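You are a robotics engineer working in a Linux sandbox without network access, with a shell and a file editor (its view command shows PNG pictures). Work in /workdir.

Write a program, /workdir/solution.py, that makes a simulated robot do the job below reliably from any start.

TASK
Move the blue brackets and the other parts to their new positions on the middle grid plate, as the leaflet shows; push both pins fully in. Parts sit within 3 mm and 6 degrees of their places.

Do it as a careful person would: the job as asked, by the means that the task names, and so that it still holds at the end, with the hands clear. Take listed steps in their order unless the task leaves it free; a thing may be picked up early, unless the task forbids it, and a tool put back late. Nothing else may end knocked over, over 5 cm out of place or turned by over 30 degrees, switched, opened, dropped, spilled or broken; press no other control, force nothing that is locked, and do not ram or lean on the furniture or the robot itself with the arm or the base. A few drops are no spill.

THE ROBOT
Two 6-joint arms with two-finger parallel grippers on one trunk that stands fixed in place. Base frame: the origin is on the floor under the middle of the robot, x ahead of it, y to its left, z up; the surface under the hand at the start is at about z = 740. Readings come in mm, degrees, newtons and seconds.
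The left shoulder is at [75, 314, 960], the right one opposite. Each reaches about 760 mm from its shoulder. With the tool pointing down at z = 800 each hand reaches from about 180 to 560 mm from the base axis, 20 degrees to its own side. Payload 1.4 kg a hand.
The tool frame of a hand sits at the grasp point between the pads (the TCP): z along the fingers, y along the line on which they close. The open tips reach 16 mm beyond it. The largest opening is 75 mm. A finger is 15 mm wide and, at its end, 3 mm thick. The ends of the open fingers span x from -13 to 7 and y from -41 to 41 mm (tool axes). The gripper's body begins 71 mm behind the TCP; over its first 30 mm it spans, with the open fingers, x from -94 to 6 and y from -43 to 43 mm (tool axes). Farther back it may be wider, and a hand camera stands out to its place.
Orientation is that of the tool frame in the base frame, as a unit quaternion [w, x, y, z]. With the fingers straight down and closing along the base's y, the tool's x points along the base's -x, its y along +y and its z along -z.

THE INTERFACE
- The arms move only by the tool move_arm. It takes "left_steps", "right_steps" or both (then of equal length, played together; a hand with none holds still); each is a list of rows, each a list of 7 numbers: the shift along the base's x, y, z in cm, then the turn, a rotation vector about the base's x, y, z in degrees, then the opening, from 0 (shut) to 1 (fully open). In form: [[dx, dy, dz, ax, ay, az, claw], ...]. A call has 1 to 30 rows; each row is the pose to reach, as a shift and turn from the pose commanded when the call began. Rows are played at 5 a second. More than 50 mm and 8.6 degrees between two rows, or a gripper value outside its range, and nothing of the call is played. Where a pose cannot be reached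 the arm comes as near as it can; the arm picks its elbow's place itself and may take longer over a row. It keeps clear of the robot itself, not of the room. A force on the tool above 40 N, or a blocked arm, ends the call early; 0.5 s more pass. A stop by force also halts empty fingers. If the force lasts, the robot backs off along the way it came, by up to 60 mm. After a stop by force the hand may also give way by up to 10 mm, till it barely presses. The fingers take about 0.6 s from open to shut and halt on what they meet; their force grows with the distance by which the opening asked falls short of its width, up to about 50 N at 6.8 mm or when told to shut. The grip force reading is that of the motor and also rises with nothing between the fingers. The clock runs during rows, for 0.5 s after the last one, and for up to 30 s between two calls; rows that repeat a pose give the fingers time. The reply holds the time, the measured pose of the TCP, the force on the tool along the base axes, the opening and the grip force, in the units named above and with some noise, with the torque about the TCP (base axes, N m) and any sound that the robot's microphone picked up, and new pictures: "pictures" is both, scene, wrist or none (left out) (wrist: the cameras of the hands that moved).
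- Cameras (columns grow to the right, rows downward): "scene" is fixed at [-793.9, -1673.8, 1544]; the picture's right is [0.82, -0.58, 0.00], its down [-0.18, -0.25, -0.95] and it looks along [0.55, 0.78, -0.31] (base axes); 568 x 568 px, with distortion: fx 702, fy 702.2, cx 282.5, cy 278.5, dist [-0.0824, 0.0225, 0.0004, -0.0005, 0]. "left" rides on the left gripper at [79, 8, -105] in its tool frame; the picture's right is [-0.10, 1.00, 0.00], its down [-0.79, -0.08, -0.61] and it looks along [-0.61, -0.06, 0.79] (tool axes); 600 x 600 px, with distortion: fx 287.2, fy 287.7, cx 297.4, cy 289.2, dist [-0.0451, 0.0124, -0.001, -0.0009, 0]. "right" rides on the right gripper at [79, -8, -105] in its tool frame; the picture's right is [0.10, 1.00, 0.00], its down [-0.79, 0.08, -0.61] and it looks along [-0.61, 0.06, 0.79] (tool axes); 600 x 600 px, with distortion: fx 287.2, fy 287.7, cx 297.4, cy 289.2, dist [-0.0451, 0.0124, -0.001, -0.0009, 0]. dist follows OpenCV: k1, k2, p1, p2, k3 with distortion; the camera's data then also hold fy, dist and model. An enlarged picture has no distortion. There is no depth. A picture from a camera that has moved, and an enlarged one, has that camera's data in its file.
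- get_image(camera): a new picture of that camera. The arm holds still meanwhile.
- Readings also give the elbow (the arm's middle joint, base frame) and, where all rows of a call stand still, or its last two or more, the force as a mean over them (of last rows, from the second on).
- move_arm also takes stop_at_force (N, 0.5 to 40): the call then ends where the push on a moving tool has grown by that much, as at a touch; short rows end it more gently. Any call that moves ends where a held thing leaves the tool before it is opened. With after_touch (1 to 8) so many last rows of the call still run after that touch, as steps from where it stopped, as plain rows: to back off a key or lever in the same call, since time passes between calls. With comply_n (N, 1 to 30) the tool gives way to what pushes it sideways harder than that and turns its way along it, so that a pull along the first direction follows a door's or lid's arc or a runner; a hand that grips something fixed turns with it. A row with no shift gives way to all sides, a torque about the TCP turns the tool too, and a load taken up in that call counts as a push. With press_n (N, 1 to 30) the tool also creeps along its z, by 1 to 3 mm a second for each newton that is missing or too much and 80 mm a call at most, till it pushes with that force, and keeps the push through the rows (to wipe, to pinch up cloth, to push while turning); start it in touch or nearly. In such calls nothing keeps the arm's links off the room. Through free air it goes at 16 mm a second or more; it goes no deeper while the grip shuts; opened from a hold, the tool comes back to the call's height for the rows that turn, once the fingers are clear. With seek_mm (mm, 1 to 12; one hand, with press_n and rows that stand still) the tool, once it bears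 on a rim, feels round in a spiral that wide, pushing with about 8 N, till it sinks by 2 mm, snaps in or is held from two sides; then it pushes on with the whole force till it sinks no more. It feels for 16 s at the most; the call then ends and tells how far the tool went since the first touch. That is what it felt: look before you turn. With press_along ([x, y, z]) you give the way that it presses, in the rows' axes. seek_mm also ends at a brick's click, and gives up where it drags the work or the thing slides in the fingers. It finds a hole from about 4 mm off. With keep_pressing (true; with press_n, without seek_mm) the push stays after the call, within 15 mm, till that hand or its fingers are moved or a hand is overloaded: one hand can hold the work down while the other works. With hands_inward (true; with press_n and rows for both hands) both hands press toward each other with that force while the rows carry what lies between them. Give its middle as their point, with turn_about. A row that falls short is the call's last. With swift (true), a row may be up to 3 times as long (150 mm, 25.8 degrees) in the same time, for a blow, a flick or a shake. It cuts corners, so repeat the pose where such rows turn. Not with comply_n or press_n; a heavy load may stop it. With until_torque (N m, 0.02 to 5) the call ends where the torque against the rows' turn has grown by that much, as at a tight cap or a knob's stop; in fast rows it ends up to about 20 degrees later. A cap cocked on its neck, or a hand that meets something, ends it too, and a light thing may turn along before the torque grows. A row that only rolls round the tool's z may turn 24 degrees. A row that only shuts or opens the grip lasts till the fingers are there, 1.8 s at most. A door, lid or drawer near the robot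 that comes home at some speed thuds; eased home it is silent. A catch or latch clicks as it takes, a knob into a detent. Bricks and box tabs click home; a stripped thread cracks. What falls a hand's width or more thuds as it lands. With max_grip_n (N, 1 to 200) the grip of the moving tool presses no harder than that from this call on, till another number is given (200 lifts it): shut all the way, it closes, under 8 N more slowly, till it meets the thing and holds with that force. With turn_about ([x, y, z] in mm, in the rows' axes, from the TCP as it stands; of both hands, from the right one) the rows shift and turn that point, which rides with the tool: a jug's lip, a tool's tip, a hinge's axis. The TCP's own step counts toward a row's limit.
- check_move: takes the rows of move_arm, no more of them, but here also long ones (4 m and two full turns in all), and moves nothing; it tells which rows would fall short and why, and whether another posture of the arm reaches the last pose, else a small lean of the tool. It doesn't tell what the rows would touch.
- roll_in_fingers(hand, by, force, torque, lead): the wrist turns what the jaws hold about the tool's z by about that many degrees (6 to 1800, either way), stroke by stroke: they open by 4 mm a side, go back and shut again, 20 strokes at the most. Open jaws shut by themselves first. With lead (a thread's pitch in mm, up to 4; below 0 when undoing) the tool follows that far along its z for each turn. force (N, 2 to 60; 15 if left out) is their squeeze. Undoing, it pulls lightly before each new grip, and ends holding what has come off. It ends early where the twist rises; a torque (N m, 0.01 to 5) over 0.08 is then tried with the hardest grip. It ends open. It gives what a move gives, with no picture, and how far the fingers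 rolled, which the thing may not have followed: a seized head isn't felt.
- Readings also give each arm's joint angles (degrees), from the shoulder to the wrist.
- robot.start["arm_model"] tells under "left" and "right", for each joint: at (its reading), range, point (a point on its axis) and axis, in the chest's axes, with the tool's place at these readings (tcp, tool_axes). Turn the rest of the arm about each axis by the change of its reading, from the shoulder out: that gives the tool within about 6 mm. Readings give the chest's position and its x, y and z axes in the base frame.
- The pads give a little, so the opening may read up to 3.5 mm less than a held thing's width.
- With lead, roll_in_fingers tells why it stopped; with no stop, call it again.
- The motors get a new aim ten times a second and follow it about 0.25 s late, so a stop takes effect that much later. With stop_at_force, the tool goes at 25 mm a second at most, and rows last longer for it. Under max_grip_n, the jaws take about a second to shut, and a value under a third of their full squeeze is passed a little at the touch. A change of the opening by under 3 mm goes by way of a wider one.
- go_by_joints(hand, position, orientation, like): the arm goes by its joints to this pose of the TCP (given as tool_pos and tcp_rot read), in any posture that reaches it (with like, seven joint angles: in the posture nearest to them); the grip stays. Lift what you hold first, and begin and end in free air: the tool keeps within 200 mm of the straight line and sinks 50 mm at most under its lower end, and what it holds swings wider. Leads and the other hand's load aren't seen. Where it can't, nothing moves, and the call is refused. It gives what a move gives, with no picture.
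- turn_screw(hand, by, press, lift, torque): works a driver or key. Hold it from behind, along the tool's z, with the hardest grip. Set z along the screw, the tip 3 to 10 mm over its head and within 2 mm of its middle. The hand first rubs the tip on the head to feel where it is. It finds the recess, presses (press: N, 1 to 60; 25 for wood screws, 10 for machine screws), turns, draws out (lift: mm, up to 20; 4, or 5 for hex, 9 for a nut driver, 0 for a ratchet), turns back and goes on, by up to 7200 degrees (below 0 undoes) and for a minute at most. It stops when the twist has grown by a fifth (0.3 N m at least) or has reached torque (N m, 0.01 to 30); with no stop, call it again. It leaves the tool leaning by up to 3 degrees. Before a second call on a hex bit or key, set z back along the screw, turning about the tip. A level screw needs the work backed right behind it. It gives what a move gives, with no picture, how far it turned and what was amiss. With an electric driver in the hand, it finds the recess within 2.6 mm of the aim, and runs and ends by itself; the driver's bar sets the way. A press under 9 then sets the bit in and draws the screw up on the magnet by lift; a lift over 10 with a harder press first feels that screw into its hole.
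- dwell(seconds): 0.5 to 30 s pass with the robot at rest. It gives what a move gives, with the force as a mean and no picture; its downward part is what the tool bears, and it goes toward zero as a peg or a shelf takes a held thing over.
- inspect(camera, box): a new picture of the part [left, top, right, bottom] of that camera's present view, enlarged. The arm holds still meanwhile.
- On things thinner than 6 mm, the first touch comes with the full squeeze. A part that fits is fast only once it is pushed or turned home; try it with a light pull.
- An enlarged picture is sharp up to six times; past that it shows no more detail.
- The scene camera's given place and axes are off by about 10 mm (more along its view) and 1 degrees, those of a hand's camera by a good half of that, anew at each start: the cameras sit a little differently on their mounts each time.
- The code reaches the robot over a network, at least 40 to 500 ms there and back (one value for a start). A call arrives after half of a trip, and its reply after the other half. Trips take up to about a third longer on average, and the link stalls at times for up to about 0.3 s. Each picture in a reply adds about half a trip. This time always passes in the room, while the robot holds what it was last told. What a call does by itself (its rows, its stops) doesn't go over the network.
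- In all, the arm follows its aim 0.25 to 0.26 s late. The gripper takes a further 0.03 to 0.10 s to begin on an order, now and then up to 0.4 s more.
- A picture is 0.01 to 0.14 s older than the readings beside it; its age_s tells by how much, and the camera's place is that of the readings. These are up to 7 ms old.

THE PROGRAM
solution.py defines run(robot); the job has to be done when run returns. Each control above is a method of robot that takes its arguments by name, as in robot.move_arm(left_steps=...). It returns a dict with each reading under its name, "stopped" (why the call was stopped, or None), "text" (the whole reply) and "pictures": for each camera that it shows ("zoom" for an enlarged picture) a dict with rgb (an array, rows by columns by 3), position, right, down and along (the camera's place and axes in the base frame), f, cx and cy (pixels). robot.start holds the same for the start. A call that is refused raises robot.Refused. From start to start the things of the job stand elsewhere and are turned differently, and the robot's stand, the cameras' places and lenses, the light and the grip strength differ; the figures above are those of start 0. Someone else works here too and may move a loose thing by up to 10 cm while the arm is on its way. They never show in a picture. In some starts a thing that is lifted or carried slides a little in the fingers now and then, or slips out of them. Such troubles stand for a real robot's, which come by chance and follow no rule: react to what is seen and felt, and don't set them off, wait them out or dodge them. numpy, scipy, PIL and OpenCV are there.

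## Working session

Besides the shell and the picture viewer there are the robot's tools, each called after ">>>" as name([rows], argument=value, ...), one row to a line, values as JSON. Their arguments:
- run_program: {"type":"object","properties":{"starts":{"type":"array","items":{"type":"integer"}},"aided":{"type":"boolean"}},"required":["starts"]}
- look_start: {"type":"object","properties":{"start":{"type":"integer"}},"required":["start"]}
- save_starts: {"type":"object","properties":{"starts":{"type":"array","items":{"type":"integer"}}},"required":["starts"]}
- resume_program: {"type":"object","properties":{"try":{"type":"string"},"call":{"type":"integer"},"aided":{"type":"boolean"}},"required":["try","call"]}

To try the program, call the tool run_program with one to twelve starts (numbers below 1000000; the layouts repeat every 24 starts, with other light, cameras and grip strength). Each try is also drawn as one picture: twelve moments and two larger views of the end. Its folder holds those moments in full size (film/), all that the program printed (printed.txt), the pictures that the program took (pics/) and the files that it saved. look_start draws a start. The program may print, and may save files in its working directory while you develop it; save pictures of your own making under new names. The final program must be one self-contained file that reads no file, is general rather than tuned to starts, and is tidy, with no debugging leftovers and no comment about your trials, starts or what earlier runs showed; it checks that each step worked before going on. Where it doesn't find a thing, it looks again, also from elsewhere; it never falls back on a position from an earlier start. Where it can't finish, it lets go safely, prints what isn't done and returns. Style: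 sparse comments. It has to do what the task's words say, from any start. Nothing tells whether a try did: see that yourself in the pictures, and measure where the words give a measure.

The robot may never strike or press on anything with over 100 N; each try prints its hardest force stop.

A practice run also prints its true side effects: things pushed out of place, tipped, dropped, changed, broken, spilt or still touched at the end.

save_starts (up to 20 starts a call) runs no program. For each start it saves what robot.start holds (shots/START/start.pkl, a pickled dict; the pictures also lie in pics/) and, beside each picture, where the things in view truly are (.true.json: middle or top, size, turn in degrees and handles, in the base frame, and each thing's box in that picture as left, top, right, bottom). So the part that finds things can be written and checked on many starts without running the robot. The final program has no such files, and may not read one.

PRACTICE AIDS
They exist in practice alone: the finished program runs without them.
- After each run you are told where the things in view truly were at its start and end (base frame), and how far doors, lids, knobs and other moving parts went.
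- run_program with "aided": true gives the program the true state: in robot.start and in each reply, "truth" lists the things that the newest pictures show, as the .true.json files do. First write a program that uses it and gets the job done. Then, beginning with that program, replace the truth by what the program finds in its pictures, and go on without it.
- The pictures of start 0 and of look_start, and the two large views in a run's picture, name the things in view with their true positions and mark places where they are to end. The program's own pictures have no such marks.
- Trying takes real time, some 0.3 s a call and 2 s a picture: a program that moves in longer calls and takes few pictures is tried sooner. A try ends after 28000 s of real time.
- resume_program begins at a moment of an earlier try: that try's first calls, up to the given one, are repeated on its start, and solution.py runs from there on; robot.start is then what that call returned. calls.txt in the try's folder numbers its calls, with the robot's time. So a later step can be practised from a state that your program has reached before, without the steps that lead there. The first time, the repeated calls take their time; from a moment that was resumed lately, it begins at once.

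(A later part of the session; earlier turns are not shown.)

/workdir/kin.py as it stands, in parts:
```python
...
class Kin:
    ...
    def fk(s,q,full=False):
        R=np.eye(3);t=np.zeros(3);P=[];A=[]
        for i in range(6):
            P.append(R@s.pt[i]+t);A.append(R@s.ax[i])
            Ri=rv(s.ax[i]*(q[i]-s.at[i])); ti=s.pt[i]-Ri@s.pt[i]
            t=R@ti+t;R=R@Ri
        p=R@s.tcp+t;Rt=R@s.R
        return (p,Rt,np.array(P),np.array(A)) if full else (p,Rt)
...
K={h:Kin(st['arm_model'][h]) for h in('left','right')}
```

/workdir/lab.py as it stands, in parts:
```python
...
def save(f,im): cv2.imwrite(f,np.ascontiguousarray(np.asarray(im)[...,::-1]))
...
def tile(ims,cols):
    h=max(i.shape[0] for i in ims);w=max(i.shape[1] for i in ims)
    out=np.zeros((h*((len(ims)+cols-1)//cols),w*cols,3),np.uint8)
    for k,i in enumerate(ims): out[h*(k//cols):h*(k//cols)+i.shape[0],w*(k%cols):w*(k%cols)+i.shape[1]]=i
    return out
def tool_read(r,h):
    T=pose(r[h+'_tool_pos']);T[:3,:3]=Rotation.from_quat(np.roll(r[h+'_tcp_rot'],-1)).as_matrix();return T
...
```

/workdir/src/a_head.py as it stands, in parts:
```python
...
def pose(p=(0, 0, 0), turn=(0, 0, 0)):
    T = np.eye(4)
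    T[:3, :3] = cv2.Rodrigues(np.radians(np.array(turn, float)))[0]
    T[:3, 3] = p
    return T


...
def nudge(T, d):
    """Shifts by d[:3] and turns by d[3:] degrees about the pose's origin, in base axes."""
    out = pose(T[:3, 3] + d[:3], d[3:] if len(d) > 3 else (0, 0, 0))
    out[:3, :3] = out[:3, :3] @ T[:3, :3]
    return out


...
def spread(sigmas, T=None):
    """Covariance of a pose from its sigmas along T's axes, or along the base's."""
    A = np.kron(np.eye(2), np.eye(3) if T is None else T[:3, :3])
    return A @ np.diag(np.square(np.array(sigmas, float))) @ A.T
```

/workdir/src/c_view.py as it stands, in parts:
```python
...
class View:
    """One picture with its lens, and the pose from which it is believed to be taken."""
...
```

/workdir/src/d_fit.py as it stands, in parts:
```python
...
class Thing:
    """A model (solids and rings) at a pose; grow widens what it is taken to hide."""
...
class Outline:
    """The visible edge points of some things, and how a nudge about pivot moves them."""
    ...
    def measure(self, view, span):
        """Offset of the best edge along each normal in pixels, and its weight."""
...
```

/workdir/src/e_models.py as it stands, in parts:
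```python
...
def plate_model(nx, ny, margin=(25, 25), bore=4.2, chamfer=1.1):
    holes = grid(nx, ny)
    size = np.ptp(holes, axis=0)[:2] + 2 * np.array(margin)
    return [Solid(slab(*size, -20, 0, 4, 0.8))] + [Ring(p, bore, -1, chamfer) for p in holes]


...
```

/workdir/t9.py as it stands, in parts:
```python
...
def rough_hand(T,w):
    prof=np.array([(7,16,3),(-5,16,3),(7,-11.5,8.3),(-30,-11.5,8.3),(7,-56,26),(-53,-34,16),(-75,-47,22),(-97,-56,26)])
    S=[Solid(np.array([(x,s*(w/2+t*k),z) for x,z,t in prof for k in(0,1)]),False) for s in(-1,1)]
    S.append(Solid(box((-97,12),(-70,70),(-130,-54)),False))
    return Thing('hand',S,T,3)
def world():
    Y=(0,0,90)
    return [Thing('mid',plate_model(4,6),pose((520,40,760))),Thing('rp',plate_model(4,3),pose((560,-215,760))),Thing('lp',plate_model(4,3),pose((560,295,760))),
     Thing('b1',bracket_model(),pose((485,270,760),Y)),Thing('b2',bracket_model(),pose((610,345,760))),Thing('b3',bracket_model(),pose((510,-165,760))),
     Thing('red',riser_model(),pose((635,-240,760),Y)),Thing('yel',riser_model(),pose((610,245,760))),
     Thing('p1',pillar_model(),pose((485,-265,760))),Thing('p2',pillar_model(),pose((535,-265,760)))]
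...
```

View /workdir/pics/a.png

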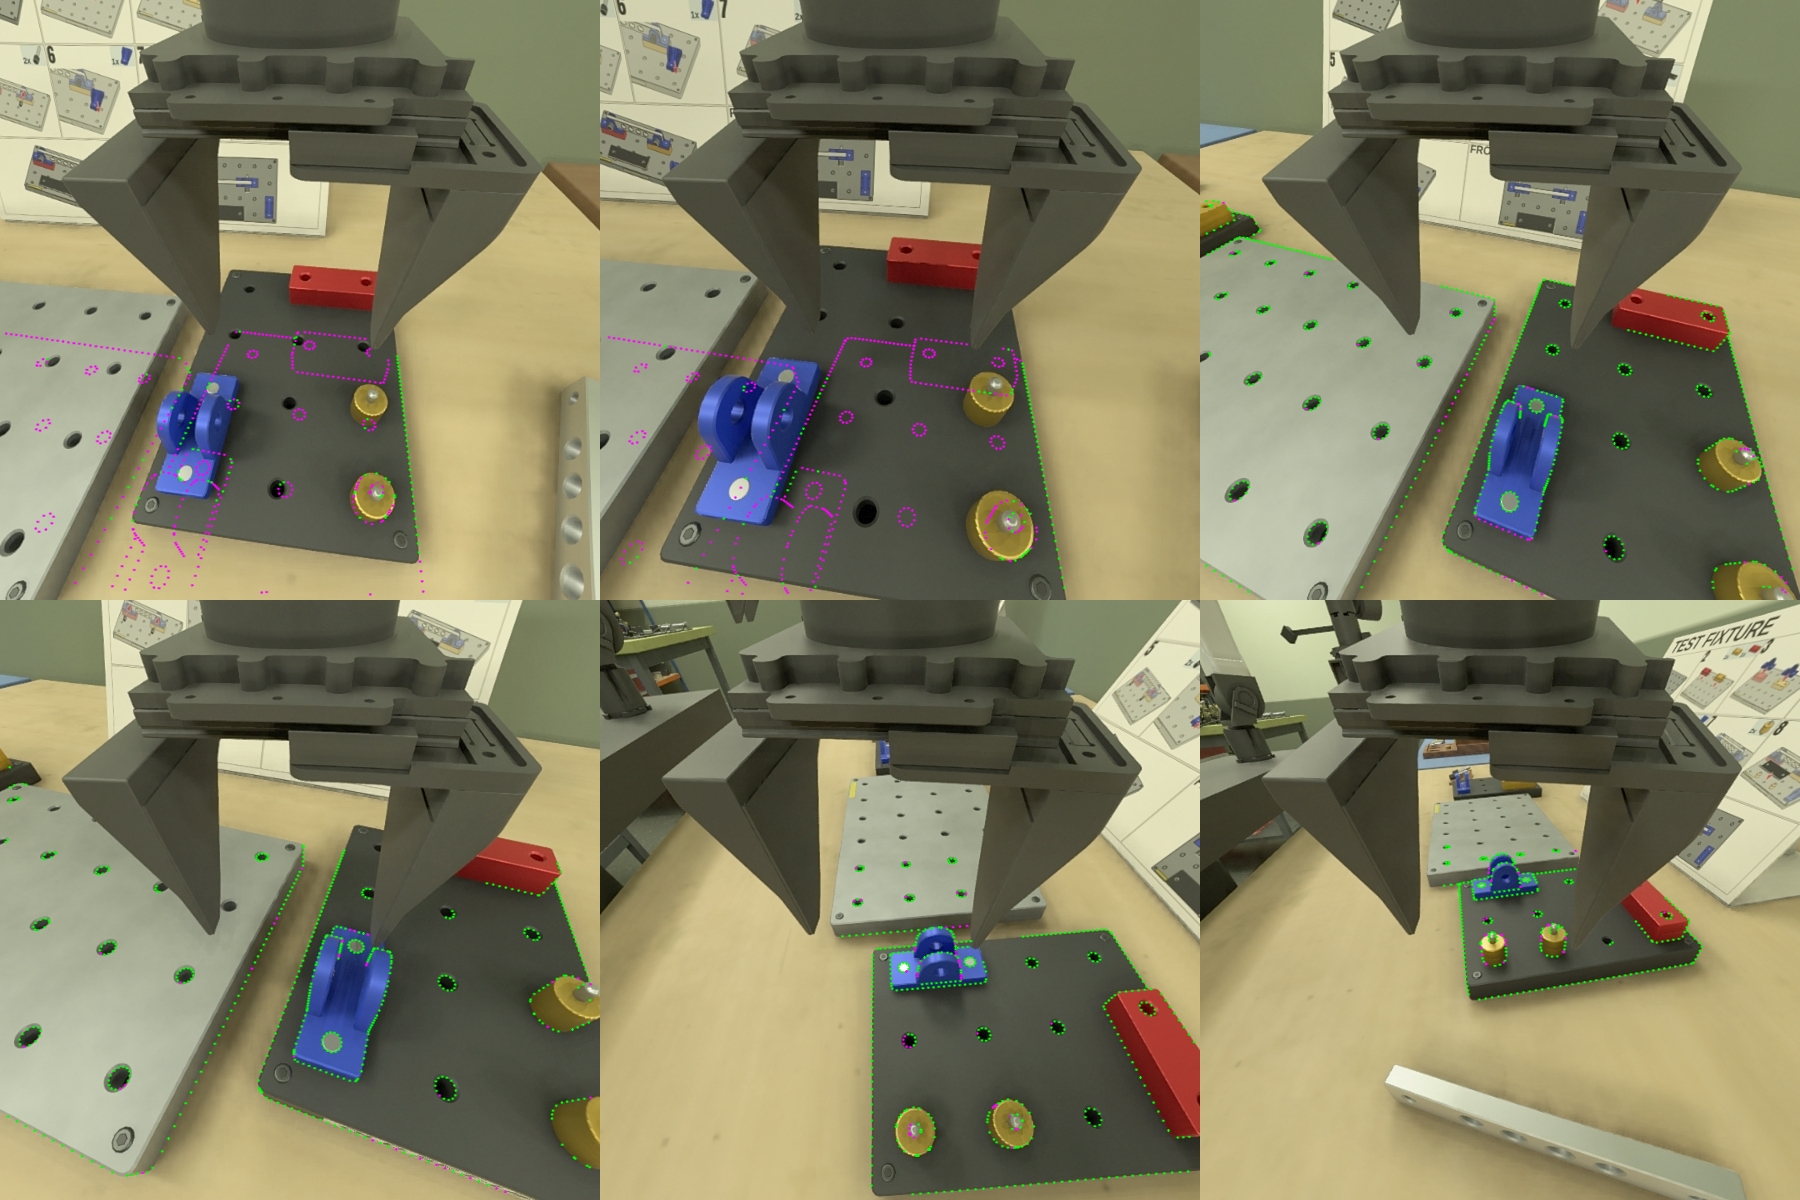

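```bash
cd /workdir && cat > t10.py <<'E'
exec(open('t9.py').read().split("if __name__")[0])
W=world();out=[]
for run in ['006_start0','009_start3','009_start10']+[f'008_start{i}' for i in range(1,13)]:
    for n,(tag,r) in enumerate(pickle.load(open(f'runs/{run}/log.pkl','rb'))):
        for h,c in r['pictures'].items():
            if h not in('left','right'):continue
            v=View(c);T=tool_read(r,h);t=time.time()
            hand=rough_hand(T,75)
            best=None
            for sg in (1,1.8,2.5):
                f=Fit(v,W,[hand],T[:3,3],spread(sg*np.array([7,7,7,2.2,2.2,2.2])),step=7)
                if best is None or f.support>best.support:best=f
                if f.support>.8:break
            f=best
            if f.count<12: print(run,tag,h,'few');continue
            C=inv(f.move)@v.T
            if not run.startswith('008') or f.support<.85: print(run,tag,h,f.count,round(f.support,2),sg,gap(inv(f.move)@T,T),r[h+'_joint angles'])
            out.append(dict(run=run,n=n,tag=tag,h=h,C=C,read=v.read,T=T,q=np.array(r[h+'_joint angles'])[[0,1,3,4,5,6]],info=f.info,support=f.support,count=f.count))
pickle.dump(out,open('loc.pkl','wb'))
E
python3 t10.py
```

```text
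006_start0 rp right 400 0.96 1.8 [-26.09 -14.48 -30.29  -0.84   9.7    0.81] [9.9, 67.4, 0.0, 23.5, 76.8, 91.4, 9.9]
006_start0 rp2 right 384 0.95 2.5 [-36.91 -14.11 -43.09  -1.23  11.88   1.05] [9.9, 68.8, 0.0, 27.9, 67.0, 92.4, 9.8]
006_start0 mid right 472 0.97 1 [ -2.55 -13.18   1.92  -0.32   2.53   0.97] [19.5, 70.2, 0.0, 28.5, 71.9, 91.5, 6.9]
006_start0 mid2 right 387 0.99 1 [ -8.84 -16.28  -7.05  -0.96   4.37   0.86] [20.6, 73.5, 0.0, 28.2, 71.7, 92.1, 8.6]
006_start0 rside right 341 0.94 1 [13.28 -0.34  1.47 -0.43  2.84  0.95] [18.7, 42.8, 0.0, 73.0, 63.2, 86.1, -61.4]
006_start0 link right 233 0.96 1 [ 4.23  3.76 -6.14  0.86  4.4   0.75] [-4.2, 35.9, 0.0, 82.9, 58.0, 75.7, -78.6]
006_start0 pins left 163 0.96 1 [ 1.73  2.31 -4.68 -2.58 -1.69  1.21] [-17.9, 54.1, 0.0, 56.3, 60.3, 86.9, -17.7]
006_start0 pins2 left 181 0.94 1 [-2.24  0.23 -4.54 -2.28 -1.7   1.76] [-15.9, 43.6, 0.0, 77.8, 60.3, 75.0, -95.5]
006_start0 strip left 58 0.98 1 [ 7.5   4.26  6.18 -2.04 -3.27  0.34] [-12.8, 74.2, 0.0, 18.7, 53.9, 90.4, 0.4]
006_start0 lp left 363 0.94 1 [ 2.23 -1.15 -4.56 -2.74 -0.76  0.62] [1.2, 52.4, 0.0, 55.7, 56.4, 90.7, 1.5]
006_start0 midl left 550 0.91 1 [-0.44 -3.08 -5.46 -2.45  0.01  0.95] [22.0, 50.2, 0.0, 49.6, 70.1, 90.3, 1.9]
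009_start3 cal left 425 0.93 1 [-5.33 -5.62  2.51 -0.4   0.39 -0.6 ] [0.0, 32.8, 0.0, 73.4, 73.9, 89.9, -0.1]
009_start3 cal left 422 0.96 1 [-7.14 -3.38  0.84 -0.17  0.71 -0.31] [1.3, 36.2, 0.0, 81.4, 47.6, 90.4, 1.4]
009_start3 cal left 379 0.96 1 [-7.41 -4.79 -1.11 -0.12  0.87 -0.57] [1.3, 41.5, 0.0, 76.7, 36.9, 90.6, 1.1]
009_start3 cal left 505 0.97 1 [-8.19 -0.95 -2.3   0.37  0.94 -0.48] [11.2, 38.0, 0.0, 77.7, 39.5, 86.2, -8.0]
009_start3 cal left 571 0.92 1 [-6.94  0.49 -0.21  0.42  0.65 -0.48] [23.2, 38.9, 0.0, 69.8, 56.5, 90.8, 3.1]
009_start3 cal left 432 0.92 1 [-7.41  3.15 -1.32  0.7   0.72 -0.34] [24.1, 39.3, 0.0, 85.1, 31.0, 87.4, -5.2]
009_start3 cal left 240 0.94 1 [-4.57  6.49  0.08  1.1   1.   -0.68] [20.7, 42.8, 0.0, 76.9, 55.1, 75.8, -68.7]
009_start3 cal left 356 0.94 1 [-4.27  8.49 -2.38  1.23  0.76 -0.37] [24.4, 45.3, 0.0, 71.8, 44.7, 65.8, -51.9]
009_start3 cal left 200 0.93 1 [ 2.87 -6.08  3.56  0.5   0.03 -0.35] [10.1, 62.9, 0.0, 45.9, 74.3, 70.1, 79.8]
009_start3 cal left 206 0.92 1 [ 2.69 -3.47  2.66  1.02  0.19 -0.18] [17.1, 53.9, 0.0, 66.1, 56.9, 65.0, 98.2]
009_start3 cal left 243 0.92 1 [-0.55 -5.7   2.05  0.27  0.04 -0.57] [15.1, 38.2, 0.0, 80.7, 61.0, 89.9, 74.8]
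009_start3 cal left 491 0.98 1 [-5.85  0.48 -1.99  0.6   0.52 -0.47] [31.6, 41.3, 0.0, 83.7, 33.1, 102.7, 29.0]
009_start3 cal left 407 0.94 1 [-7.33  3.02  0.41  0.47  1.03 -0.5 ] [8.9, 28.6, 0.0, 85.9, 59.1, 82.2, -50.6]
009_start3 s0 left 428 0.93 1 [-8.66  1.08 -1.68  0.65  0.77 -0.69] [24.0, 38.8, 0.0, 85.7, 30.7, 87.2, -5.6]
009_start3 step0 left 422 0.95 1 [-8.18  0.69 -1.81  0.67  0.77 -0.67] [23.6, 40.2, 0.0, 83.5, 30.9, 87.2, -5.7]
009_start3 step0 left 433 0.92 1 [-7.29  3.38 -2.38  0.69  0.86 -0.41] [24.0, 38.8, 0.0, 86.6, 30.1, 87.2, -5.6]
009_start3 step1 left 441 0.94 1 [-8.55  0.74 -2.17  0.7   0.83 -0.65] [23.3, 39.0, 0.0, 86.2, 30.1, 87.1, -5.8]
009_start3 step1 left 416 0.94 1 [-7.79  3.42 -1.99  0.67  0.8  -0.43] [24.3, 39.6, 0.0, 84.9, 30.2, 87.2, -5.4]
009_start3 step2 left 426 0.94 1 [-8.63  0.97 -2.5   0.68  0.85 -0.67] [23.8, 39.1, 0.0, 84.8, 31.1, 87.2, -5.5]
009_start3 step2 left 426 0.94 1 [-7.85  1.84 -1.3   0.65  0.78 -0.57] [23.9, 39.6, 0.0, 85.6, 30.0, 87.2, -5.5]
009_start3 cal right 338 0.93 1 [-6.98 -0.98  2.81 -0.84 -0.94  1.73] [5.6, 33.2, 0.0, 73.1, 73.8, 90.0, 5.5]
009_start3 cal right 374 0.94 1 [-7.72 -2.15  1.81 -1.09 -0.58  1.47] [6.5, 36.8, 0.0, 80.4, 48.1, 91.5, 6.1]
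009_start3 cal right 348 0.95 1 [-8.67  0.08 -0.63 -1.4  -0.51  1.49] [5.9, 42.0, 0.0, 76.2, 37.0, 92.6, 5.5]
009_start3 cal right 514 0.92 1 [-6.69 -3.28 -0.32 -1.51 -0.81  1.29] [15.9, 40.2, 0.0, 74.1, 41.0, 88.3, -3.7]
009_start3 cal right 603 0.87 1 [-6.8  -2.18  1.12 -1.04 -1.08  1.7 ] [27.7, 44.0, 0.0, 61.0, 60.2, 92.1, 7.5]
009_start3 cal right 493 0.85 1 [-5.51 -4.6   0.03 -1.31 -1.2   1.29] [28.3, 42.7, 0.0, 79.2, 33.0, 89.1, -1.3]
009_start3 cal right 335 0.92 1 [ 3.   -5.03  0.89 -0.94 -1.34  1.8 ] [25.4, 46.3, 0.0, 70.8, 56.6, 76.5, -63.9]
009_start3 cal right 360 0.92 1 [ 3.29 -7.89 -0.79 -1.18 -1.53  1.16] [28.6, 49.1, 0.0, 65.6, 45.5, 67.0, -47.1]
009_start3 cal right 215 0.95 1 [-4.44  6.13  2.24 -0.45 -0.66  1.93] [14.5, 65.8, 0.0, 41.0, 75.2, 70.1, 84.1]
009_start3 cal right 186 0.93 1 [-3.85  6.69  4.78 -0.93 -1.16  1.64] [21.5, 56.6, 0.0, 60.8, 56.9, 65.4, 102.8]
009_start3 cal right 256 0.92 1 [-5.79  6.45  1.7  -0.47 -0.76  1.91] [20.3, 41.3, 0.0, 75.8, 62.9, 90.0, 80.3]
009_start3 cal right 463 0.96 1 [-6.89 -1.83 -0.32 -1.25 -0.77  1.23] [35.7, 46.6, 0.0, 74.0, 38.7, 104.3, 33.0]
009_start3 cal right 351 0.91 1 [-1.15 -7.29  2.37 -1.08 -0.97  1.42] [14.5, 29.9, 0.0, 83.7, 59.3, 82.8, -45.1]
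009_start3 s0 right 455 0.9 1 [-5.37 -4.14  0.28 -1.22 -1.14  1.41] [30.6, 45.2, 0.0, 74.5, 35.7, 90.3, 0.5]
009_start3 step0 right 450 0.87 1 [-5.88 -3.09  0.   -1.28 -1.13  1.49] [30.3, 46.7, 0.0, 72.3, 35.9, 90.2, 0.5]
009_start3 step0 right 460 0.88 1 [-4.44 -5.82 -0.73 -1.25 -1.06  1.22] [30.9, 44.9, 0.0, 75.8, 34.9, 90.4, 0.8]
009_start3 step1 right 451 0.88 1 [-4.46 -5.91  0.04 -1.23 -1.11  1.22] [31.1, 46.1, 0.0, 73.2, 35.6, 90.5, 1.0]
009_start3 step1 right 466 0.91 1 [-5.9  -3.24 -0.99 -1.33 -1.09  1.46] [30.2, 45.1, 0.0, 75.6, 34.6, 90.4, 0.6]
009_start3 step2 right 457 0.89 1 [-4.67 -5.82 -0.3  -1.29 -1.14  1.18] [30.6, 45.1, 0.0, 74.2, 35.4, 90.4, 0.6]
009_start3 step2 right 464 0.89 1 [-4.57 -5.44  0.39 -1.25 -1.18  1.24] [30.6, 45.4, 0.0, 75.4, 34.3, 90.4, 0.7]
009_start10 cal left 407 0.94 1 [-5.96 -3.01  6.24 -0.13  2.78  3.37] [0.0, 32.8, 0.0, 74.1, 73.2, 90.0, 0.0]
009_start10 cal left 425 0.96 1 [-8.26 -1.78  2.33 -1.    2.98  3.39] [1.4, 36.1, 0.0, 81.6, 47.2, 90.3, 1.3]
009_start10 cal left 386 0.97 1 [-8.93 -2.5  -1.76 -1.46  3.15  3.13] [1.2, 41.5, 0.0, 77.0, 36.8, 90.6, 1.2]
009_start10 cal left 508 0.98 1 [-10.03   2.18  -1.42  -0.58   3.45   3.09] [11.1, 37.5, 0.0, 78.1, 39.3, 86.0, -8.1]
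009_start10 cal left 586 0.94 1 [-8.46  5.81  1.5   0.55  2.98  3.39] [23.2, 39.5, 0.0, 69.7, 56.7, 91.0, 3.1]
009_start10 cal left 461 0.93 1 [-9.51  6.35 -1.41  0.35  3.38  3.02] [24.0, 38.7, 0.0, 86.0, 30.1, 87.4, -5.3]
009_start10 cal left 246 0.96 1 [-5.84 13.71  2.85  1.57  3.18  3.16] [20.9, 42.9, 0.0, 77.1, 55.1, 76.0, -68.6]
009_start10 cal left 350 0.94 1 [-5.63 16.83 -1.21  1.5   3.86  3.21] [24.3, 45.1, 0.0, 72.3, 44.4, 65.5, -51.6]
009_start10 cal left 194 0.91 1 [ 5.78 -0.91  7.7   0.51  3.83  3.02] [10.1, 62.6, 0.0, 46.4, 74.0, 70.1, 79.7]
009_start10 cal left 207 0.94 1 [6.63 1.6  5.58 1.04 4.32 2.85] [17.1, 54.1, 0.0, 65.7, 56.8, 64.9, 98.0]
009_start10 cal left 244 0.85 1 [ 2.59 -1.78  5.92  0.01  2.98  3.26] [15.1, 38.1, 0.0, 80.8, 60.6, 90.0, 75.3]
009_start10 cal left 483 0.98 1 [-5.81  5.21 -1.03  0.21  2.64  3.23] [31.6, 41.7, 0.0, 82.7, 34.1, 102.9, 29.0]
009_start10 cal left 402 0.94 1 [-8.87  6.65  3.75  0.4   2.94  3.23] [8.8, 28.5, 0.0, 85.4, 59.8, 82.1, -51.0]
009_start10 s0 left 458 0.93 1 [-9.75  5.87 -1.63  0.32  3.41  2.88] [24.0, 39.4, 0.0, 85.0, 31.1, 87.6, -5.5]
009_start10 step0 left 462 0.94 1 [-9.62  5.66 -1.    0.23  3.33  2.94] [23.5, 40.0, 0.0, 83.8, 31.1, 87.6, -5.5]
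009_start10 step0 left 474 0.92 1 [-8.92  8.52 -2.47  0.31  3.51  3.23] [23.9, 38.3, 0.0, 86.9, 30.2, 87.6, -5.4]
009_start10 step1 left 478 0.93 1 [-9.92  5.87 -1.63  0.27  3.4   2.98] [23.2, 38.2, 0.0, 87.1, 30.1, 87.6, -5.4]
009_start10 step1 left 472 0.92 1 [-8.56  8.27 -1.15  0.21  3.32  3.2 ] [24.2, 38.8, 0.0, 85.7, 30.2, 87.8, -5.0]
009_start10 step2 left 484 0.91 1 [-9.58  5.84 -1.83  0.28  3.39  2.99] [23.7, 38.3, 0.0, 85.5, 31.2, 87.7, -5.0]
009_start10 step2 left 470 0.93 1 [-9.51  6.43 -1.2   0.28  3.37  3.04] [23.8, 39.1, 0.0, 86.1, 30.0, 87.7, -5.0]
009_start10 cal right 352 0.93 1 [-1.66  0.15 -0.11 -0.4  -2.99  2.61] [5.6, 33.1, 0.0, 73.2, 73.6, 90.3, 5.6]
009_start10 cal right 379 0.93 1 [-0.79 -2.4   2.   -0.91 -2.69  2.22] [6.4, 36.8, 0.0, 80.8, 47.7, 91.6, 6.2]
009_start10 cal right 314 0.97 1 [-2.29 -0.41  4.06 -1.28 -2.78  2.33] [6.0, 42.1, 0.0, 75.5, 37.4, 92.6, 5.5]
009_start10 cal right 491 0.91 1 [-0.77 -0.17  2.86 -1.1  -2.91  2.13] [15.9, 40.3, 0.0, 73.6, 41.1, 88.3, -4.0]
009_start10 cal right 599 0.87 1 [-1.34  1.65  0.55 -0.33 -2.93  2.4 ] [27.7, 43.6, 0.0, 62.0, 60.0, 92.1, 7.4]
009_start10 cal right 482 0.84 1 [ 0.68  0.36  1.95 -0.66 -3.1   1.98] [28.6, 42.9, 0.0, 78.4, 33.5, 89.4, -1.1]
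009_start10 cal right 311 0.94 1 [ 2.19  5.46  0.59  0.25 -3.02  2.56] [25.6, 46.5, 0.0, 70.1, 57.1, 76.7, -63.7]
009_start10 cal right 324 0.89 1 [ 1.56  3.96  1.8  -0.06 -3.34  2.21] [28.6, 49.4, 0.0, 65.2, 45.5, 66.9, -47.3]
009_start10 cal right 220 0.91 1 [-5.42  0.89 -1.34 -0.08 -2.92  2.72] [14.4, 66.0, 0.0, 40.4, 75.9, 70.1, 84.2]
009_start10 cal right 194 0.94 1 [-6.72  2.9   0.61 -0.48 -3.03  2.36] [21.6, 56.9, 0.0, 59.8, 57.3, 65.5, 102.8]
009_start10 cal right 255 0.91 1 [-4.61  1.52 -1.12 -0.03 -2.38  2.65] [20.3, 41.2, 0.0, 75.9, 62.9, 90.2, 80.1]
009_start10 cal right 478 0.95 1 [-2.72  2.3   1.31 -0.67 -2.51  2.28] [35.5, 46.6, 0.0, 74.1, 38.7, 104.0, 32.9]
009_start10 cal right 381 0.92 1 [ 2.25  2.38  1.99 -0.18 -3.03  2.45] [14.4, 29.8, 0.0, 83.8, 59.0, 82.9, -45.6]
009_start10 s0 right 431 0.88 1 [-0.82  2.66  1.85 -0.55 -2.98  2.39] [30.6, 45.3, 0.0, 74.4, 34.9, 90.0, 0.3]
009_start10 step0 right 438 0.89 1 [-0.84  2.61  1.99 -0.58 -2.97  2.34] [30.2, 47.0, 0.0, 71.4, 35.9, 90.0, 0.3]
009_start10 step0 right 436 0.87 1 [ 0.46  0.16  0.67 -0.62 -2.92  2.08] [30.5, 45.4, 0.0, 74.7, 35.1, 90.0, 0.3]
009_start10 step1 right 435 0.87 1 [ 0.39  0.08  2.07 -0.55 -3.01  2.09] [30.9, 46.3, 0.0, 72.5, 35.6, 90.2, 0.6]
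009_start10 step1 right 440 0.86 1 [-1.03  2.42  0.98 -0.65 -2.95  2.31] [30.1, 45.7, 0.0, 74.1, 35.3, 90.1, 0.4]
009_start10 step2 right 444 0.88 1 [ 0.33  0.75  1.1  -0.63 -2.96  2.08] [30.4, 45.6, 0.0, 73.0, 35.8, 90.1, 0.4]
009_start10 step2 right 427 0.85 1 [ 0.57  0.37  1.74 -0.58 -3.    2.05] [30.4, 46.1, 0.0, 73.8, 34.9, 90.1, 0.4]
```

```bash
cd /workdir && python3 - <<'E'
import pickle
log=pickle.load(open('runs/006_start0/log.pkl','rb'))
for t,r in log[:12]:
    print(t,r['t'] if 't' in r else '',r.get('right_tool_pos'),r.get('right_contact_force'),r.get('right_ft_torque'),r.get('right_joint angles'),r['stopped'],[ (k,c['age_s']) for k,c in r['pictures'].items()])
print(log[1][1]['text'][:700])
E
cat runs/006_start0/printed.txt | head -30; grep -n "d.go" runs/006_start0/solution.py | head
```

```text
 2.5 [431.3, -229.8, 931.1] [-4.7, -0.9, -1.6] [0.0, -0.07, 0.05] [9.7, 34.2, 0.0, 71.2, 74.4, 90.1, 9.3] None []
rp 4.5 [570.3, -207.5, 873.3] [-5.0, -1.6, -0.5] [0.06, -0.15, 0.03] [9.9, 67.4, 0.0, 23.5, 76.8, 91.4, 9.9] None [('right', 0.076)]
br  None None None None None [('zoom', 0.089)]
pil  None None None None None [('zoom', 0.092)]
rp2 7.0 [593.9, -206.4, 843.0] [-5.5, -0.9, -1.1] [0.03, 0.03, 0.02] [9.9, 68.8, 0.0, 27.9, 67.0, 92.4, 9.8] stopped in row 2 (right hand): the force on the tool passed its limit at 40 N (the readings are from after the stop); the commanded pose is now the measured one [('right', 0.093)]
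red  None None None None None [('zoom', 0.095)]
 9.2 [569.5, -156.6, 865.7] [-2.5, -0.5, -2.8] [-0.04, 0.01, 0.03] [15.6, 66.6, 0.0, 27.1, 71.6, 91.2, 5.2] stopped in row 4 (right hand): the force on the tool passed its limit at 40 N (the readings are from after the stop); the commanded pose is now the measured one []
mid 11.1 [546.0, -127.3, 827.4] [2.4, 1.8, -0.7] [-0.05, 0.02, 0.02] [19.5, 70.2, 0.0, 28.5, 71.9, 91.5, 6.9] stopped in row 3 (right hand): the force on the tool passed its limit at 40 N (the readings are from after the stop); the commanded pose is now the measured one [('right', 0.087)]
mid2 12.7 [537.1, -120.5, 800.2] [0.2, 0.2, -1.6] [-0.01, 0.07, -0.02] [20.6, 73.5, 0.0, 28.2, 71.7, 92.1, 8.6] stopped in row 2 (right hand): the force on the tool passed its limit at 40 N (the readings are from after the stop); the commanded pose is now the measured one [('right', 0.072)]
 14.7 [527.4, -90.8, 935.2] [-4.7, -2.1, -3.0] [0.18, -0.46, -0.02] [24.3, 57.4, 0.0, 28.9, 76.5, 89.3, -5.1] None []
rside 17.2 [475.5, -188.7, 858.1] [3.8, 1.7, 0.1] [0.02, -0.01, -0.01] [18.7, 42.8, 0.0, 73.0, 63.2, 86.1, -61.4] None [('right', 0.082)]
br  None None None None None [('zoom', 0.085)]
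t: 4.5
left_tool_pos: [230.0, 498.3, 960.4]
left_tcp_rot: [-0.002, -0.002, 1.0, 0.005]
left_contact_force: [0.4, 0.3, -0.5]
left_ft_torque: [0.0, 0.04, 0.02]
left_gripper_width: 75.0
left_finger_force: 0.1
left_joint angles: [-42.5, 4.3, 0.0, 104.7, 70.8, 90.5, -42.3]
left_elbow: [88.8, 328.0, 1224.8]
right_tool_pos: [570.3, -207.5, 873.3]
right_tcp_rot: [0.108, 0.001, 0.994, 0.007]
right_contact_force: [-5.0, -1.6, -0.5]
right_ft_torque: [0.06, -0.15, 0.03]
right_gripper_width: 74.8
right_finger_force: 0.1
right_joint angles: [9.9, 67.4, 0.0, 23.5, 76.8, 91.4, 9.9]
right_elbow: [318.5, -256.1, 1061.5]
right joints allow a turn about the tool's z of: [110.0, -130.0]
chest position: [-0.1, 0.
 right [ 430 -230  930] [431.3, -229.8, 931.1] [9.7, 34.2, 0.0, 71.2, 74.4, 90.1, 9.3] [-4.7, -0.9, -1.6] 74.8 None []
rp right [ 560 -210  870] [570.3, -207.5, 873.3] [9.9, 67.4, 0.0, 23.5, 76.8, 91.4, 9.9] [-5.0, -1.6, -0.5] 74.8 None []
rp2 right [ 660 -210  860] [593.9, -206.4, 843.0] [9.9, 68.8, 0.0, 27.9, 67.0, 92.4, 9.8] [-5.5, -0.9, -1.1] 74.8 stopped in row 2 (right hand): the force on the tool passed its limit at 40 N (the readings are from after the stop); the commanded pose is now the measured one ["right hand out of reach, approached as far as the arm can: row 1 (row 1: the arm can't take that pose from this posture; short by 21.0 mm and 3.0 degrees)"]
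 right [ 570 -100  930] [569.5, -156.6, 865.7] [15.6, 66.6, 0.0, 27.1, 71.6, 91.2, 5.2] [-2.5, -0.5, -2.8] 74.8 stopped in row 4 (right hand): the force on the tool passed its limit at 40 N (the readings are from after the stop); the commanded pose is now the measured one ["right hand out of reach, approached as far as the arm can: row 3 (row 3: the arm can't take that pose from this posture; short by 12.0 mm and 2.0 degrees)"]
mid right [590   0 900] [546.0, -127.3, 827.4] [19.5, 70.2, 0.0, 28.5, 71.9, 91.5, 6.9] [2.4, 1.8, -0.7] 74.8 stopped in row 3 (right hand): the force on the tool passed its limit at 40 N (the readings are from after the stop); the commanded pose is now the measured one ["right hand out of reach, approached as far as the arm can: row 3 (row 3: the arm can't take that pose from this posture; short by 34.0 mm and 3.0 degrees)"]
mid2 right [620  20 960] [537.1, -120.5, 800.2] [20.6, 73.5, 0.0, 28.2, 71.7, 92.1, 8.6] [0.2, 0.2, -1.6] 74.8 stopped in row 2 (right hand): the force on the tool passed its limit at 40 N (the readings are from after the stop); the commanded pose is now the measured one ["right hand out of reach, approached as far as the arm can: row 1 (row 1: the arm can't take that pose from this posture; short by 10.0 mm and 1.0 degrees)"]
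 right [ 500 -100  930] [527.4, -90.8, 935.2] [24.3, 57.4, 0.0, 28.9, 76.5, 89.3, -5.1] [-4.7, -2.1, -3.0] 74.8 None []
rside right [ 500 -180  860] [475.5, -188.7, 858.1] [18.7, 42.8, 0.0, 73.0, 63.2, 86.1, -61.4] [3.8, 1.7, 0.1] 74.8 None []
link right [ 480 -330  860] [482.1, -332.0, 862.3] [-4.2, 35.9, 0.0, 82.9, 58.0, 75.7, -78.6] [-2.7, 0.5, -0.1] 74.8 None []
 right [ 400 -330  930] [398.9, -327.0, 927.9] [-4.2, 25.0, 0.0, 85.8, 68.7, 89.5, -4.9] [2.4, 0.1, 0.7] 74.8 None []
 left [430 450 900] [430.2, 448.0, 898.4] [-19.6, 39.5, 0.0, 69.9, 70.4, 90.1, -19.9] [0.7, -0.7, 0.2] 75.0 None []
pins left [520 450 840] [517.3, 452.5, 841.7] [-17.9, 54.1, 0.0, 56.3, 60.3, 86.9, -17.7] [-3.9, -1.5, 0.0] 75.0 None []
pins2 left [480 420 830] [482.8, 419.7, 828.7] [-15.9, 43.6, 0.0, 77.8, 60.3, 75.0, -95.5] [3.4, 1.2, -1.0] 75.0 None []
 left [500 420 880] [498.6, 419.3, 878.4] [-15.2, 39.5, 0.0, 73.7, 52.6, 86.0, -15.3] [-0.2, 0.9, -1.2] 75.0 None []
strip left [680 440 850] [661.0, 437.8, 854.5] [-12.8, 74.2, 0.0, 18.7, 53.9, 90.4, 0.4] [1.7, 0.4, 0.1] 75.0 None ['left hand out of reach, approached as far as the arm can: row 6 (row 6: the arm is stretched; short by 19.0 mm and 2.0 degrees)']
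lp left [560 290 860] [562.2, 290.3, 858.6] [1.2, 52.4, 0.0, 55.7, 56.4, 90.7, 1.5] [4.2, 0.2, -0.5] 75.0 None []
midl left [500 120 900] [498.6, 121.7, 902.6] [22.0, 50.2, 0.0, 49.6, 70.1, 90.3, 1.9] [-0.3, -0.4, 0.1] 75.0 None []
left hand would fall short: row 1 (row 1: joint 4 at its end (1 is at the shoulder); short by 172.0 mm and 100.0 degrees; another posture of the arm reaches the last pose)
left hand would fall short: row 1 (row 1: joint 4 at its end (1 is at the shoulder); short by 159.0 mm and 99.0 degrees; another posture of the arm reaches the last pose)
left hand would fall short: row 1 (row 1: joint 4 at its end (1 is at the shoulder); short by 108.0 mm and 81.0 degrees; another posture of the arm reaches the last pose)
every row is in reach
39:        d.go('right',[430,-230,930],ori(0,0))
40:        d.go('right',[560,-210,870],ori(0,10),pics='wrist',tag='rp')
42:        d.go('right',[660,-210,860],ori(0,25),pics='wrist',tag='rp2')
44:        d.go('right',[570,-100,930],ori(20,20))
45:        d.go('right',[590,0,900],ori(20,28),pics='wrist',tag='mid')
46:        d.go('right',[620,20,960],ori(0,35),pics='wrist',tag='mid2')
47:        d.go('right',[500,-100,930],ori(30,10))
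48:        d.go('right',[500,-180,860],ori(80,10),pics='wrist',tag='rside')
50:        d.go('right',[480,-330,860],ori(75,15),pics='wrist',tag='link')
52:        d.go('right',[400,-330,930],ori(0,0))
```

```bash
cd /workdir && cat > t11.py <<'E'
exec(open('t9.py').read().split("if __name__")[0])
W=world()
log=pickle.load(open('runs/006_start0/log.pkl','rb'))
for tag,r in log[1:6]:
    for h,c in r['pictures'].items():
        v=View(c);print(tag,h,v.eye,c['f'],c['cx'],c['cy'],v.rgb.shape)
E
python3 t11.py; cat > t12.py <<'E'
exec(open('lab.py').read())
from kin import K,rv
from scipy.optimize import least_squares
L=pickle.load(open('loc.pkl','rb'))
def tau(k,q):
    p,R,P,A=k.fk(q,True)
    # masses: upper arm mid, forearm mid, wrist, hand
    pts=[((P[1]+P[2])/2,1.0,2),((P[2]+P[3])/2,1.0,3),(P[4],.5,4),(p+R@[-40,0,-90],.9,6)]
    t=np.zeros(6)
    for c,m,n in pts:
        for j in range(n): t[j]+=A[j]@np.cross(c-P[j],[0,0,-9.8*m])/1000
    return t
for run in('009_start3','009_start10'):
  for h in('left','right'):
    D=[d for d in L if d['run']==run and d['h']==h];k=K[h]
    log=pickle.load(open(f'runs/{run}/log.pkl','rb'))
    b=np.zeros(6);prev=None;B={}
    for n,(tag,r) in enumerate(log):
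        q=np.array(r[h+'_joint angles'])[[0,1,3,4,5,6]]
        if prev is not None: b=np.clip(b-(q-prev)/.15,-1,1)
        prev=q;B[n]=b.copy()
    def res(x,use):
        out=[]
        for d in D:
            q=d['q'];dq=x[:6]+use[0]*x[12:18]*tau(k,q)+use[1]*x[18:24]*B[d['n']]
            p0,R0=k.fk(q);p1,R1=k.fk(q+dq)
            T0=np.eye(4);T0[:3,:3]=R0;T0[:3,3]=p0;T1=np.eye(4);T1[:3,:3]=R1;T1[:3,3]=p1
            T=pose(use[2]*x[24:27],use[2]*x[27:30])@T1@inv(T0)@d['T'] if 0 else nudge(T1@inv(T0)@d['T'],np.r_[use[2]*x[24:27],0,0,0])
            M=inv(d['T'])@d['read']
            C=T@M@pose(x[6:9],x[9:12])
            back=inv(M)
            out.append(gap(d['C']@back,C@back))
        return np.array(out)
    for use in((0,0,0),(1,0,0),(0,1,0),(1,1,0),(1,1,1)):
        s=least_squares(lambda x:np.r_[(res(x,use)/[.5,.5,.5,.1,.1,.1]).ravel(),x/np.r_[[3]*6,[5]*3,[1]*3,[.3]*6,[.3]*6,[5]*3,[1]*3]],np.zeros(30),loss='soft_l1')
        print(run,h,use,res(s.x,use).std(0))
        if use[:2]==(1,1): print('   off',s.x[:6],'mount',s.x[6:12],'\n   flex',s.x[12:18],'play',s.x[18:24],'base',s.x[24:27])
E
python3 t12.py
```

```text
rp right [ 470.2 -216.5  958.1] 287.2 297.4 289.2 (600, 600, 3)
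br zoom [ 476.  -215.5  955.9] 787.5 35.8 822.7 (600, 600, 3)
pil zoom [ 482.1 -214.4  952.9] 755.5 574.6 787.2 (600, 600, 3)
rp2 right [ 488.  -214.9  921.6] 287.2 297.4 289.2 (600, 600, 3)
red zoom [ 488.2 -214.8  922.2] 1097.3 497.4 496.3 (600, 600, 3)
009_start3 left (0, 0, 0) [0.71 1.53 0.63 0.2  0.16 0.12]
009_start3 left (1, 0, 0) [0.69 1.49 0.53 0.2  0.13 0.12]
009_start3 left (0, 1, 0) [0.66 1.22 0.55 0.18 0.13 0.08]
009_start3 left (1, 1, 0) [0.6  1.19 0.48 0.19 0.11 0.08]
   off [ 0.02  0.58 -0.94  0.98  0.53 -0.28] mount [-3.24 -3.48 -4.31 -0.09 -0.55 -0.13] 
   flex [ 0.   -0.01  0.01  0.47  0.03  0.  ] play [0.12 0.05 0.01 0.02 0.08 0.05] base [0. 0. 0.]
009_start3 left (1, 1, 1) [0.3  0.44 0.46 0.18 0.08 0.08]
   off [ 0.19 -1.91  1.2   0.08  0.61 -0.11] mount [-2.96 -2.88 -4.39 -0.05 -0.6  -0.13] 
   flex [-0.    0.08  0.11  0.22  0.13  0.  ] play [ 0.12  0.04 -0.    0.03  0.08  0.04] base [ 6.8  -1.39 -0.74]
009_start3 right (0, 0, 0) [0.78 1.03 0.58 0.17 0.15 0.13]
009_start3 right (1, 0, 0) [0.8  1.04 0.52 0.15 0.12 0.13]
009_start3 right (0, 1, 0) [0.65 0.83 0.56 0.17 0.15 0.08]
009_start3 right (1, 1, 0) [0.7  0.8  0.46 0.15 0.12 0.08]
   off [ 0.45 -1.76  0.85 -0.62  1.   -1.44] mount [-0.06 -4.49 -6.02  0.16 -0.03 -0.06] 
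   flex [ 0.    0.13 -0.07  0.02  0.09 -0.  ] play [ 0.12  0.05  0.01  0.03 -0.01  0.03] base [0. 0. 0.]
009_start3 right (1, 1, 1) [0.43 0.68 0.54 0.14 0.13 0.08]
   off [ 0.22 -2.41  1.5  -0.62  0.98 -1.67] mount [-0.67 -2.31 -7.98  0.14 -0.   -0.02] 
   flex [-0.    0.15 -0.1  -0.01  0.02 -0.  ] play [ 0.12  0.04 -0.    0.01  0.02  0.03] base [ 0.73  3.11 -4.09]
009_start10 left (0, 0, 0) [0.96 2.11 1.19 0.23 0.16 0.13]
009_start10 left (1, 0, 0) [0.95 2.04 0.64 0.24 0.21 0.12]
009_start10 left (0, 1, 0) [0.97 1.9  1.17 0.22 0.14 0.07]
009_start10 left (1, 1, 0) [0.92 1.86 0.6  0.23 0.2  0.07]
   off [-0.91  3.86 -4.06  3.59 -0.27  2.47] mount [-3.89  0.37 -9.15  0.19  0.1   0.08] 
   flex [ 0.   -0.15  0.15  0.31  0.21 -0.  ] play [ 0.14  0.04 -0.02  0.01  0.04  0.02] base [0. 0. 0.]
009_start10 left (1, 1, 1) [0.27 0.48 0.37 0.19 0.06 0.05]
   off [-0.14 -0.74 -0.06  2.39 -0.16  3.21] mount [-3.84 -0.68 -7.47  0.35  0.18  0.14] 
   flex [ 0.    0.02  0.16  0.12  0.31 -0.  ] play [ 0.13  0.04 -0.03  0.    0.02  0.03] base [12.17  2.19 -1.58]
009_start10 right (0, 0, 0) [1.17 1.35 1.47 0.29 0.15 0.15]
009_start10 right (1, 0, 0) [0.9  1.53 0.89 0.25 0.13 0.14]
009_start10 right (0, 1, 0) [1.03 1.32 1.48 0.28 0.15 0.14]
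009_start10 right (1, 1, 0) [0.91 1.38 0.8  0.25 0.11 0.13]
   off [ 0.84 -5.12  2.48 -3.34  1.01 -2.04] mount [-1.62 -1.68  1.1  -0.27 -0.14 -0.07] 
   flex [ 0.    0.28  0.22 -0.21  0.02  0.  ] play [ 0.09  0.05 -0.02  0.    0.05  0.04] base [0. 0. 0.]
009_start10 right (1, 1, 1) [0.53 0.82 0.76 0.22 0.11 0.12]
   off [ 0.11 -3.1   0.33 -1.5   0.79 -2.57] mount [-1.8   0.06 -0.88 -0.37 -0.02 -0.15] 
   flex [-0.    0.21  0.    0.12 -0.17  0.  ] play [ 0.09  0.04 -0.03 -0.03  0.05  0.03] base [-7.65  3.19 -7.02]
```

```bash
cd /workdir && cat > dims.py <<'E'
exec(open('t9.py').read().split("if __name__")[0])
import inspect as _i
def cost(views,things_of,span=2.5):
    tot=0;n=0
    for v,others in views:
        o=Outline(v,things_of(v),others,np.zeros(3),3)
        if len(o.uv)<5: continue
        off,w=o.measure(v,span*max(1,v.f[0]/500))
        s=np.hypot(.5,.3*o.scale)
        tot+=(w*np.exp(-.5*(off/s)**2)).sum();n+=len(w)
    return tot/max(n,1)
def tune(fn,keys,views,poses,start=None,rounds=2,rng=1.2):
    p={k:v.default for k,v in _i.signature(fn).parameters.items() if v.default is not _i._empty};p.update(start or {})
    for r in range(rounds):
        for k in keys:
            xs=p[k]+np.linspace(-rng,rng,9)/(r+1);ys=[]
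            for x in xs:
                m=fn(**{**p,k:x});ys.append(cost(views,lambda v:[Thing('x',m,T) for T in poses(v)]))
            ys=np.array(ys);w=np.exp((ys-ys.max())/(.15*np.ptp(ys)+1e-9));p[k]=round(float((w*xs).sum()/w.sum()),2)
        print(fn.__name__,{k:p[k] for k in keys},round(ys.max(),3),flush=True)
    return p
def load(runs,every=1):
    L=pickle.load(open('loc.pkl','rb'));W=world();out=[]
    for run in runs:
        log=pickle.load(open(f'runs/{run}/log.pkl','rb'))
        for d in [d for d in L if d['run']==run and d['support']>.8 and d['tag'] not in('rp','rp2') and not d['tag'].startswith('step')][::every]:
            v=View(log[d['n']][1]['pictures'][d['h']]);v.T=d['C'];hand=rough_hand(d['C']@inv(d['read'])@d['T'],75);v.run=run;v.h=d['h'];v.tag=d['tag']
            out.append((v,hand));n=d['n']+1
            while n<len(log) and 'zoom' in log[n][1]['pictures']:
                z=View(log[n][1]['pictures']['zoom']);z.T=d['C']@inv(d['read'])@z.read;z.run=run;z.h=d['h'];z.tag=d['tag']+'z';out.append((z,hand));n+=1
    return out
def relocalise(VS,W):
    for v,hand in VS:
        f=Fit(v,W,[hand],v.eye+150*v.T[:3,2],spread([.7,.7,.7,.2,.2,.2]));v.T=inv(f.move)@v.T
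if __name__=='__main__':
    VS=load(['006_start0'])+load(['009_start3','009_start10'],4);W=world();print(len(VS))
    by=lambda *names:[t for t in W if t.name in names]
    def plate(nx=4,ny=6,mx=25.,my=25.,bore=4.2,chamfer=1.1): return plate_model(nx,ny,(mx,my),bore,chamfer)
    for it in range(2):
        relocalise(VS,W)
        for fn,keys,names,st in((plate,['mx','my','bore','chamfer'],['mid'],{}),(plate,['mx','my','bore','chamfer'],['lp','rp'],{'ny':3}),
                (riser_model,['length','width','height','bore'],['red','yel'],{}),(bracket_model,['length','width','base','lug','foot','top','eye','disc','inset'],['b1','b2','b3'],{}),(pillar_model,['radius','height','stub','top'],['p1','p2'],{})):
            views=[(v,[h]+[t for t in W if t.name not in names]) for v,h in VS]
            p=tune(fn,keys,views,lambda v:[t.T for t in by(*names)],st,rounds=2 if it else 1)
            W=[Thing(t.name,fn(**p),t.T) if t.name in names else t for t in W]
E
time python3 dims.py
```

```text
30
plate {'mx': 24.9, 'my': 24.87, 'bore': 4.21, 'chamfer': 1.12} 0.787
plate {'mx': 24.95, 'my': 24.92, 'bore': 4.15, 'chamfer': 1.22} 0.852
riser_model {'length': 74.2, 'width': 28.05, 'height': 20.04, 'bore': 4.03} 0.926
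bracket_model {'length': 70.25, 'width': 28.08, 'base': 8.96, 'lug': 6.97, 'foot': 16.74, 'top': 13.92, 'eye': 23.18, 'disc': 3.93, 'inset': 0.05} 0.689
pillar_model {'radius': 9.86, 'height': 18.53, 'stub': 2.92, 'top': 27.29} 0.586
plate {'mx': 24.85, 'my': 24.84, 'bore': 4.21, 'chamfer': 1.13} 0.79
plate {'mx': 24.87, 'my': 24.85, 'bore': 4.22, 'chamfer': 1.13} 0.791
plate {'mx': 24.92, 'my': 24.89, 'bore': 4.14, 'chamfer': 1.21} 0.875
plate {'mx': 24.93, 'my': 24.89, 'bore': 4.17, 'chamfer': 1.22} 0.877
riser_model {'length': 74.19, 'width': 28.05, 'height': 20.03, 'bore': 4.02} 0.927
riser_model {'length': 74.17, 'width': 28.04, 'height': 20.04, 'bore': 4.06} 0.929
bracket_model {'length': 70.25, 'width': 28.08, 'base': 9.0, 'lug': 7.0, 'foot': 16.76, 'top': 13.95, 'eye': 23.17, 'disc': 3.93, 'inset': 0.05} 0.696
bracket_model {'length': 70.05, 'width': 28.05, 'base': 9.05, 'lug': 6.89, 'foot': 16.95, 'top': 13.9, 'eye': 23.35, 'disc': 3.94, 'inset': 0.08} 0.704
pillar_model {'radius': 9.87, 'height': 18.43, 'stub': 2.9, 'top': 27.36} 0.58
pillar_model {'radius': 9.94, 'height': 18.35, 'stub': 2.94, 'top': 27.47} 0.585
real	2m17.562s
user	2m20.935s
sys	0m1.307s
```

```bash
cd /workdir && python3 - <<'E'
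exec(open('lab.py').read())
st=pickle.load(open('shots/3/start.pkl','rb'))
ims=[]
for h in('left','right'):
    im=st['pictures'][h]['rgb'][::-1,::-1][40:380,20:580]
    ims.append(cv2.resize((255*(im/255.)**.55).astype(np.uint8),None,fx=1.6,fy=1.6,interpolation=cv2.INTER_CUBIC))
log=pickle.load(open('runs/007_start2/log.pkl','rb'))
print([(t,list(r['pictures']),r.get('left_gripper_width'),r.get('right_gripper_width')) for t,r in log if r['pictures']])
for t,r in log:
    for h,c in r['pictures'].items():
        if h in('left','right') and r[h+'_gripper_width']<40 and len(ims)<4:
            im=c['rgb'][::-1,::-1][40:380,20:580]
            ims.append(cv2.resize((255*(im/255.)**.55).astype(np.uint8),None,fx=1.6,fy=1.6,interpolation=cv2.INTER_CUBIC))
save('pics/a.png',tile(ims,2))
E
```

```text
[('zside', ['zoom'], None, None), ('zf1', ['zoom'], None, None), ('f2', ['right'], 74.9, 28.2), ('f2', ['right'], 74.9, 28.2), ('zf2', ['zoom'], None, None), ('zf3', ['zoom'], None, None), ('s0', ['right'], 74.9, 0.1), ('zs0', ['zoom'], None, None)]
```

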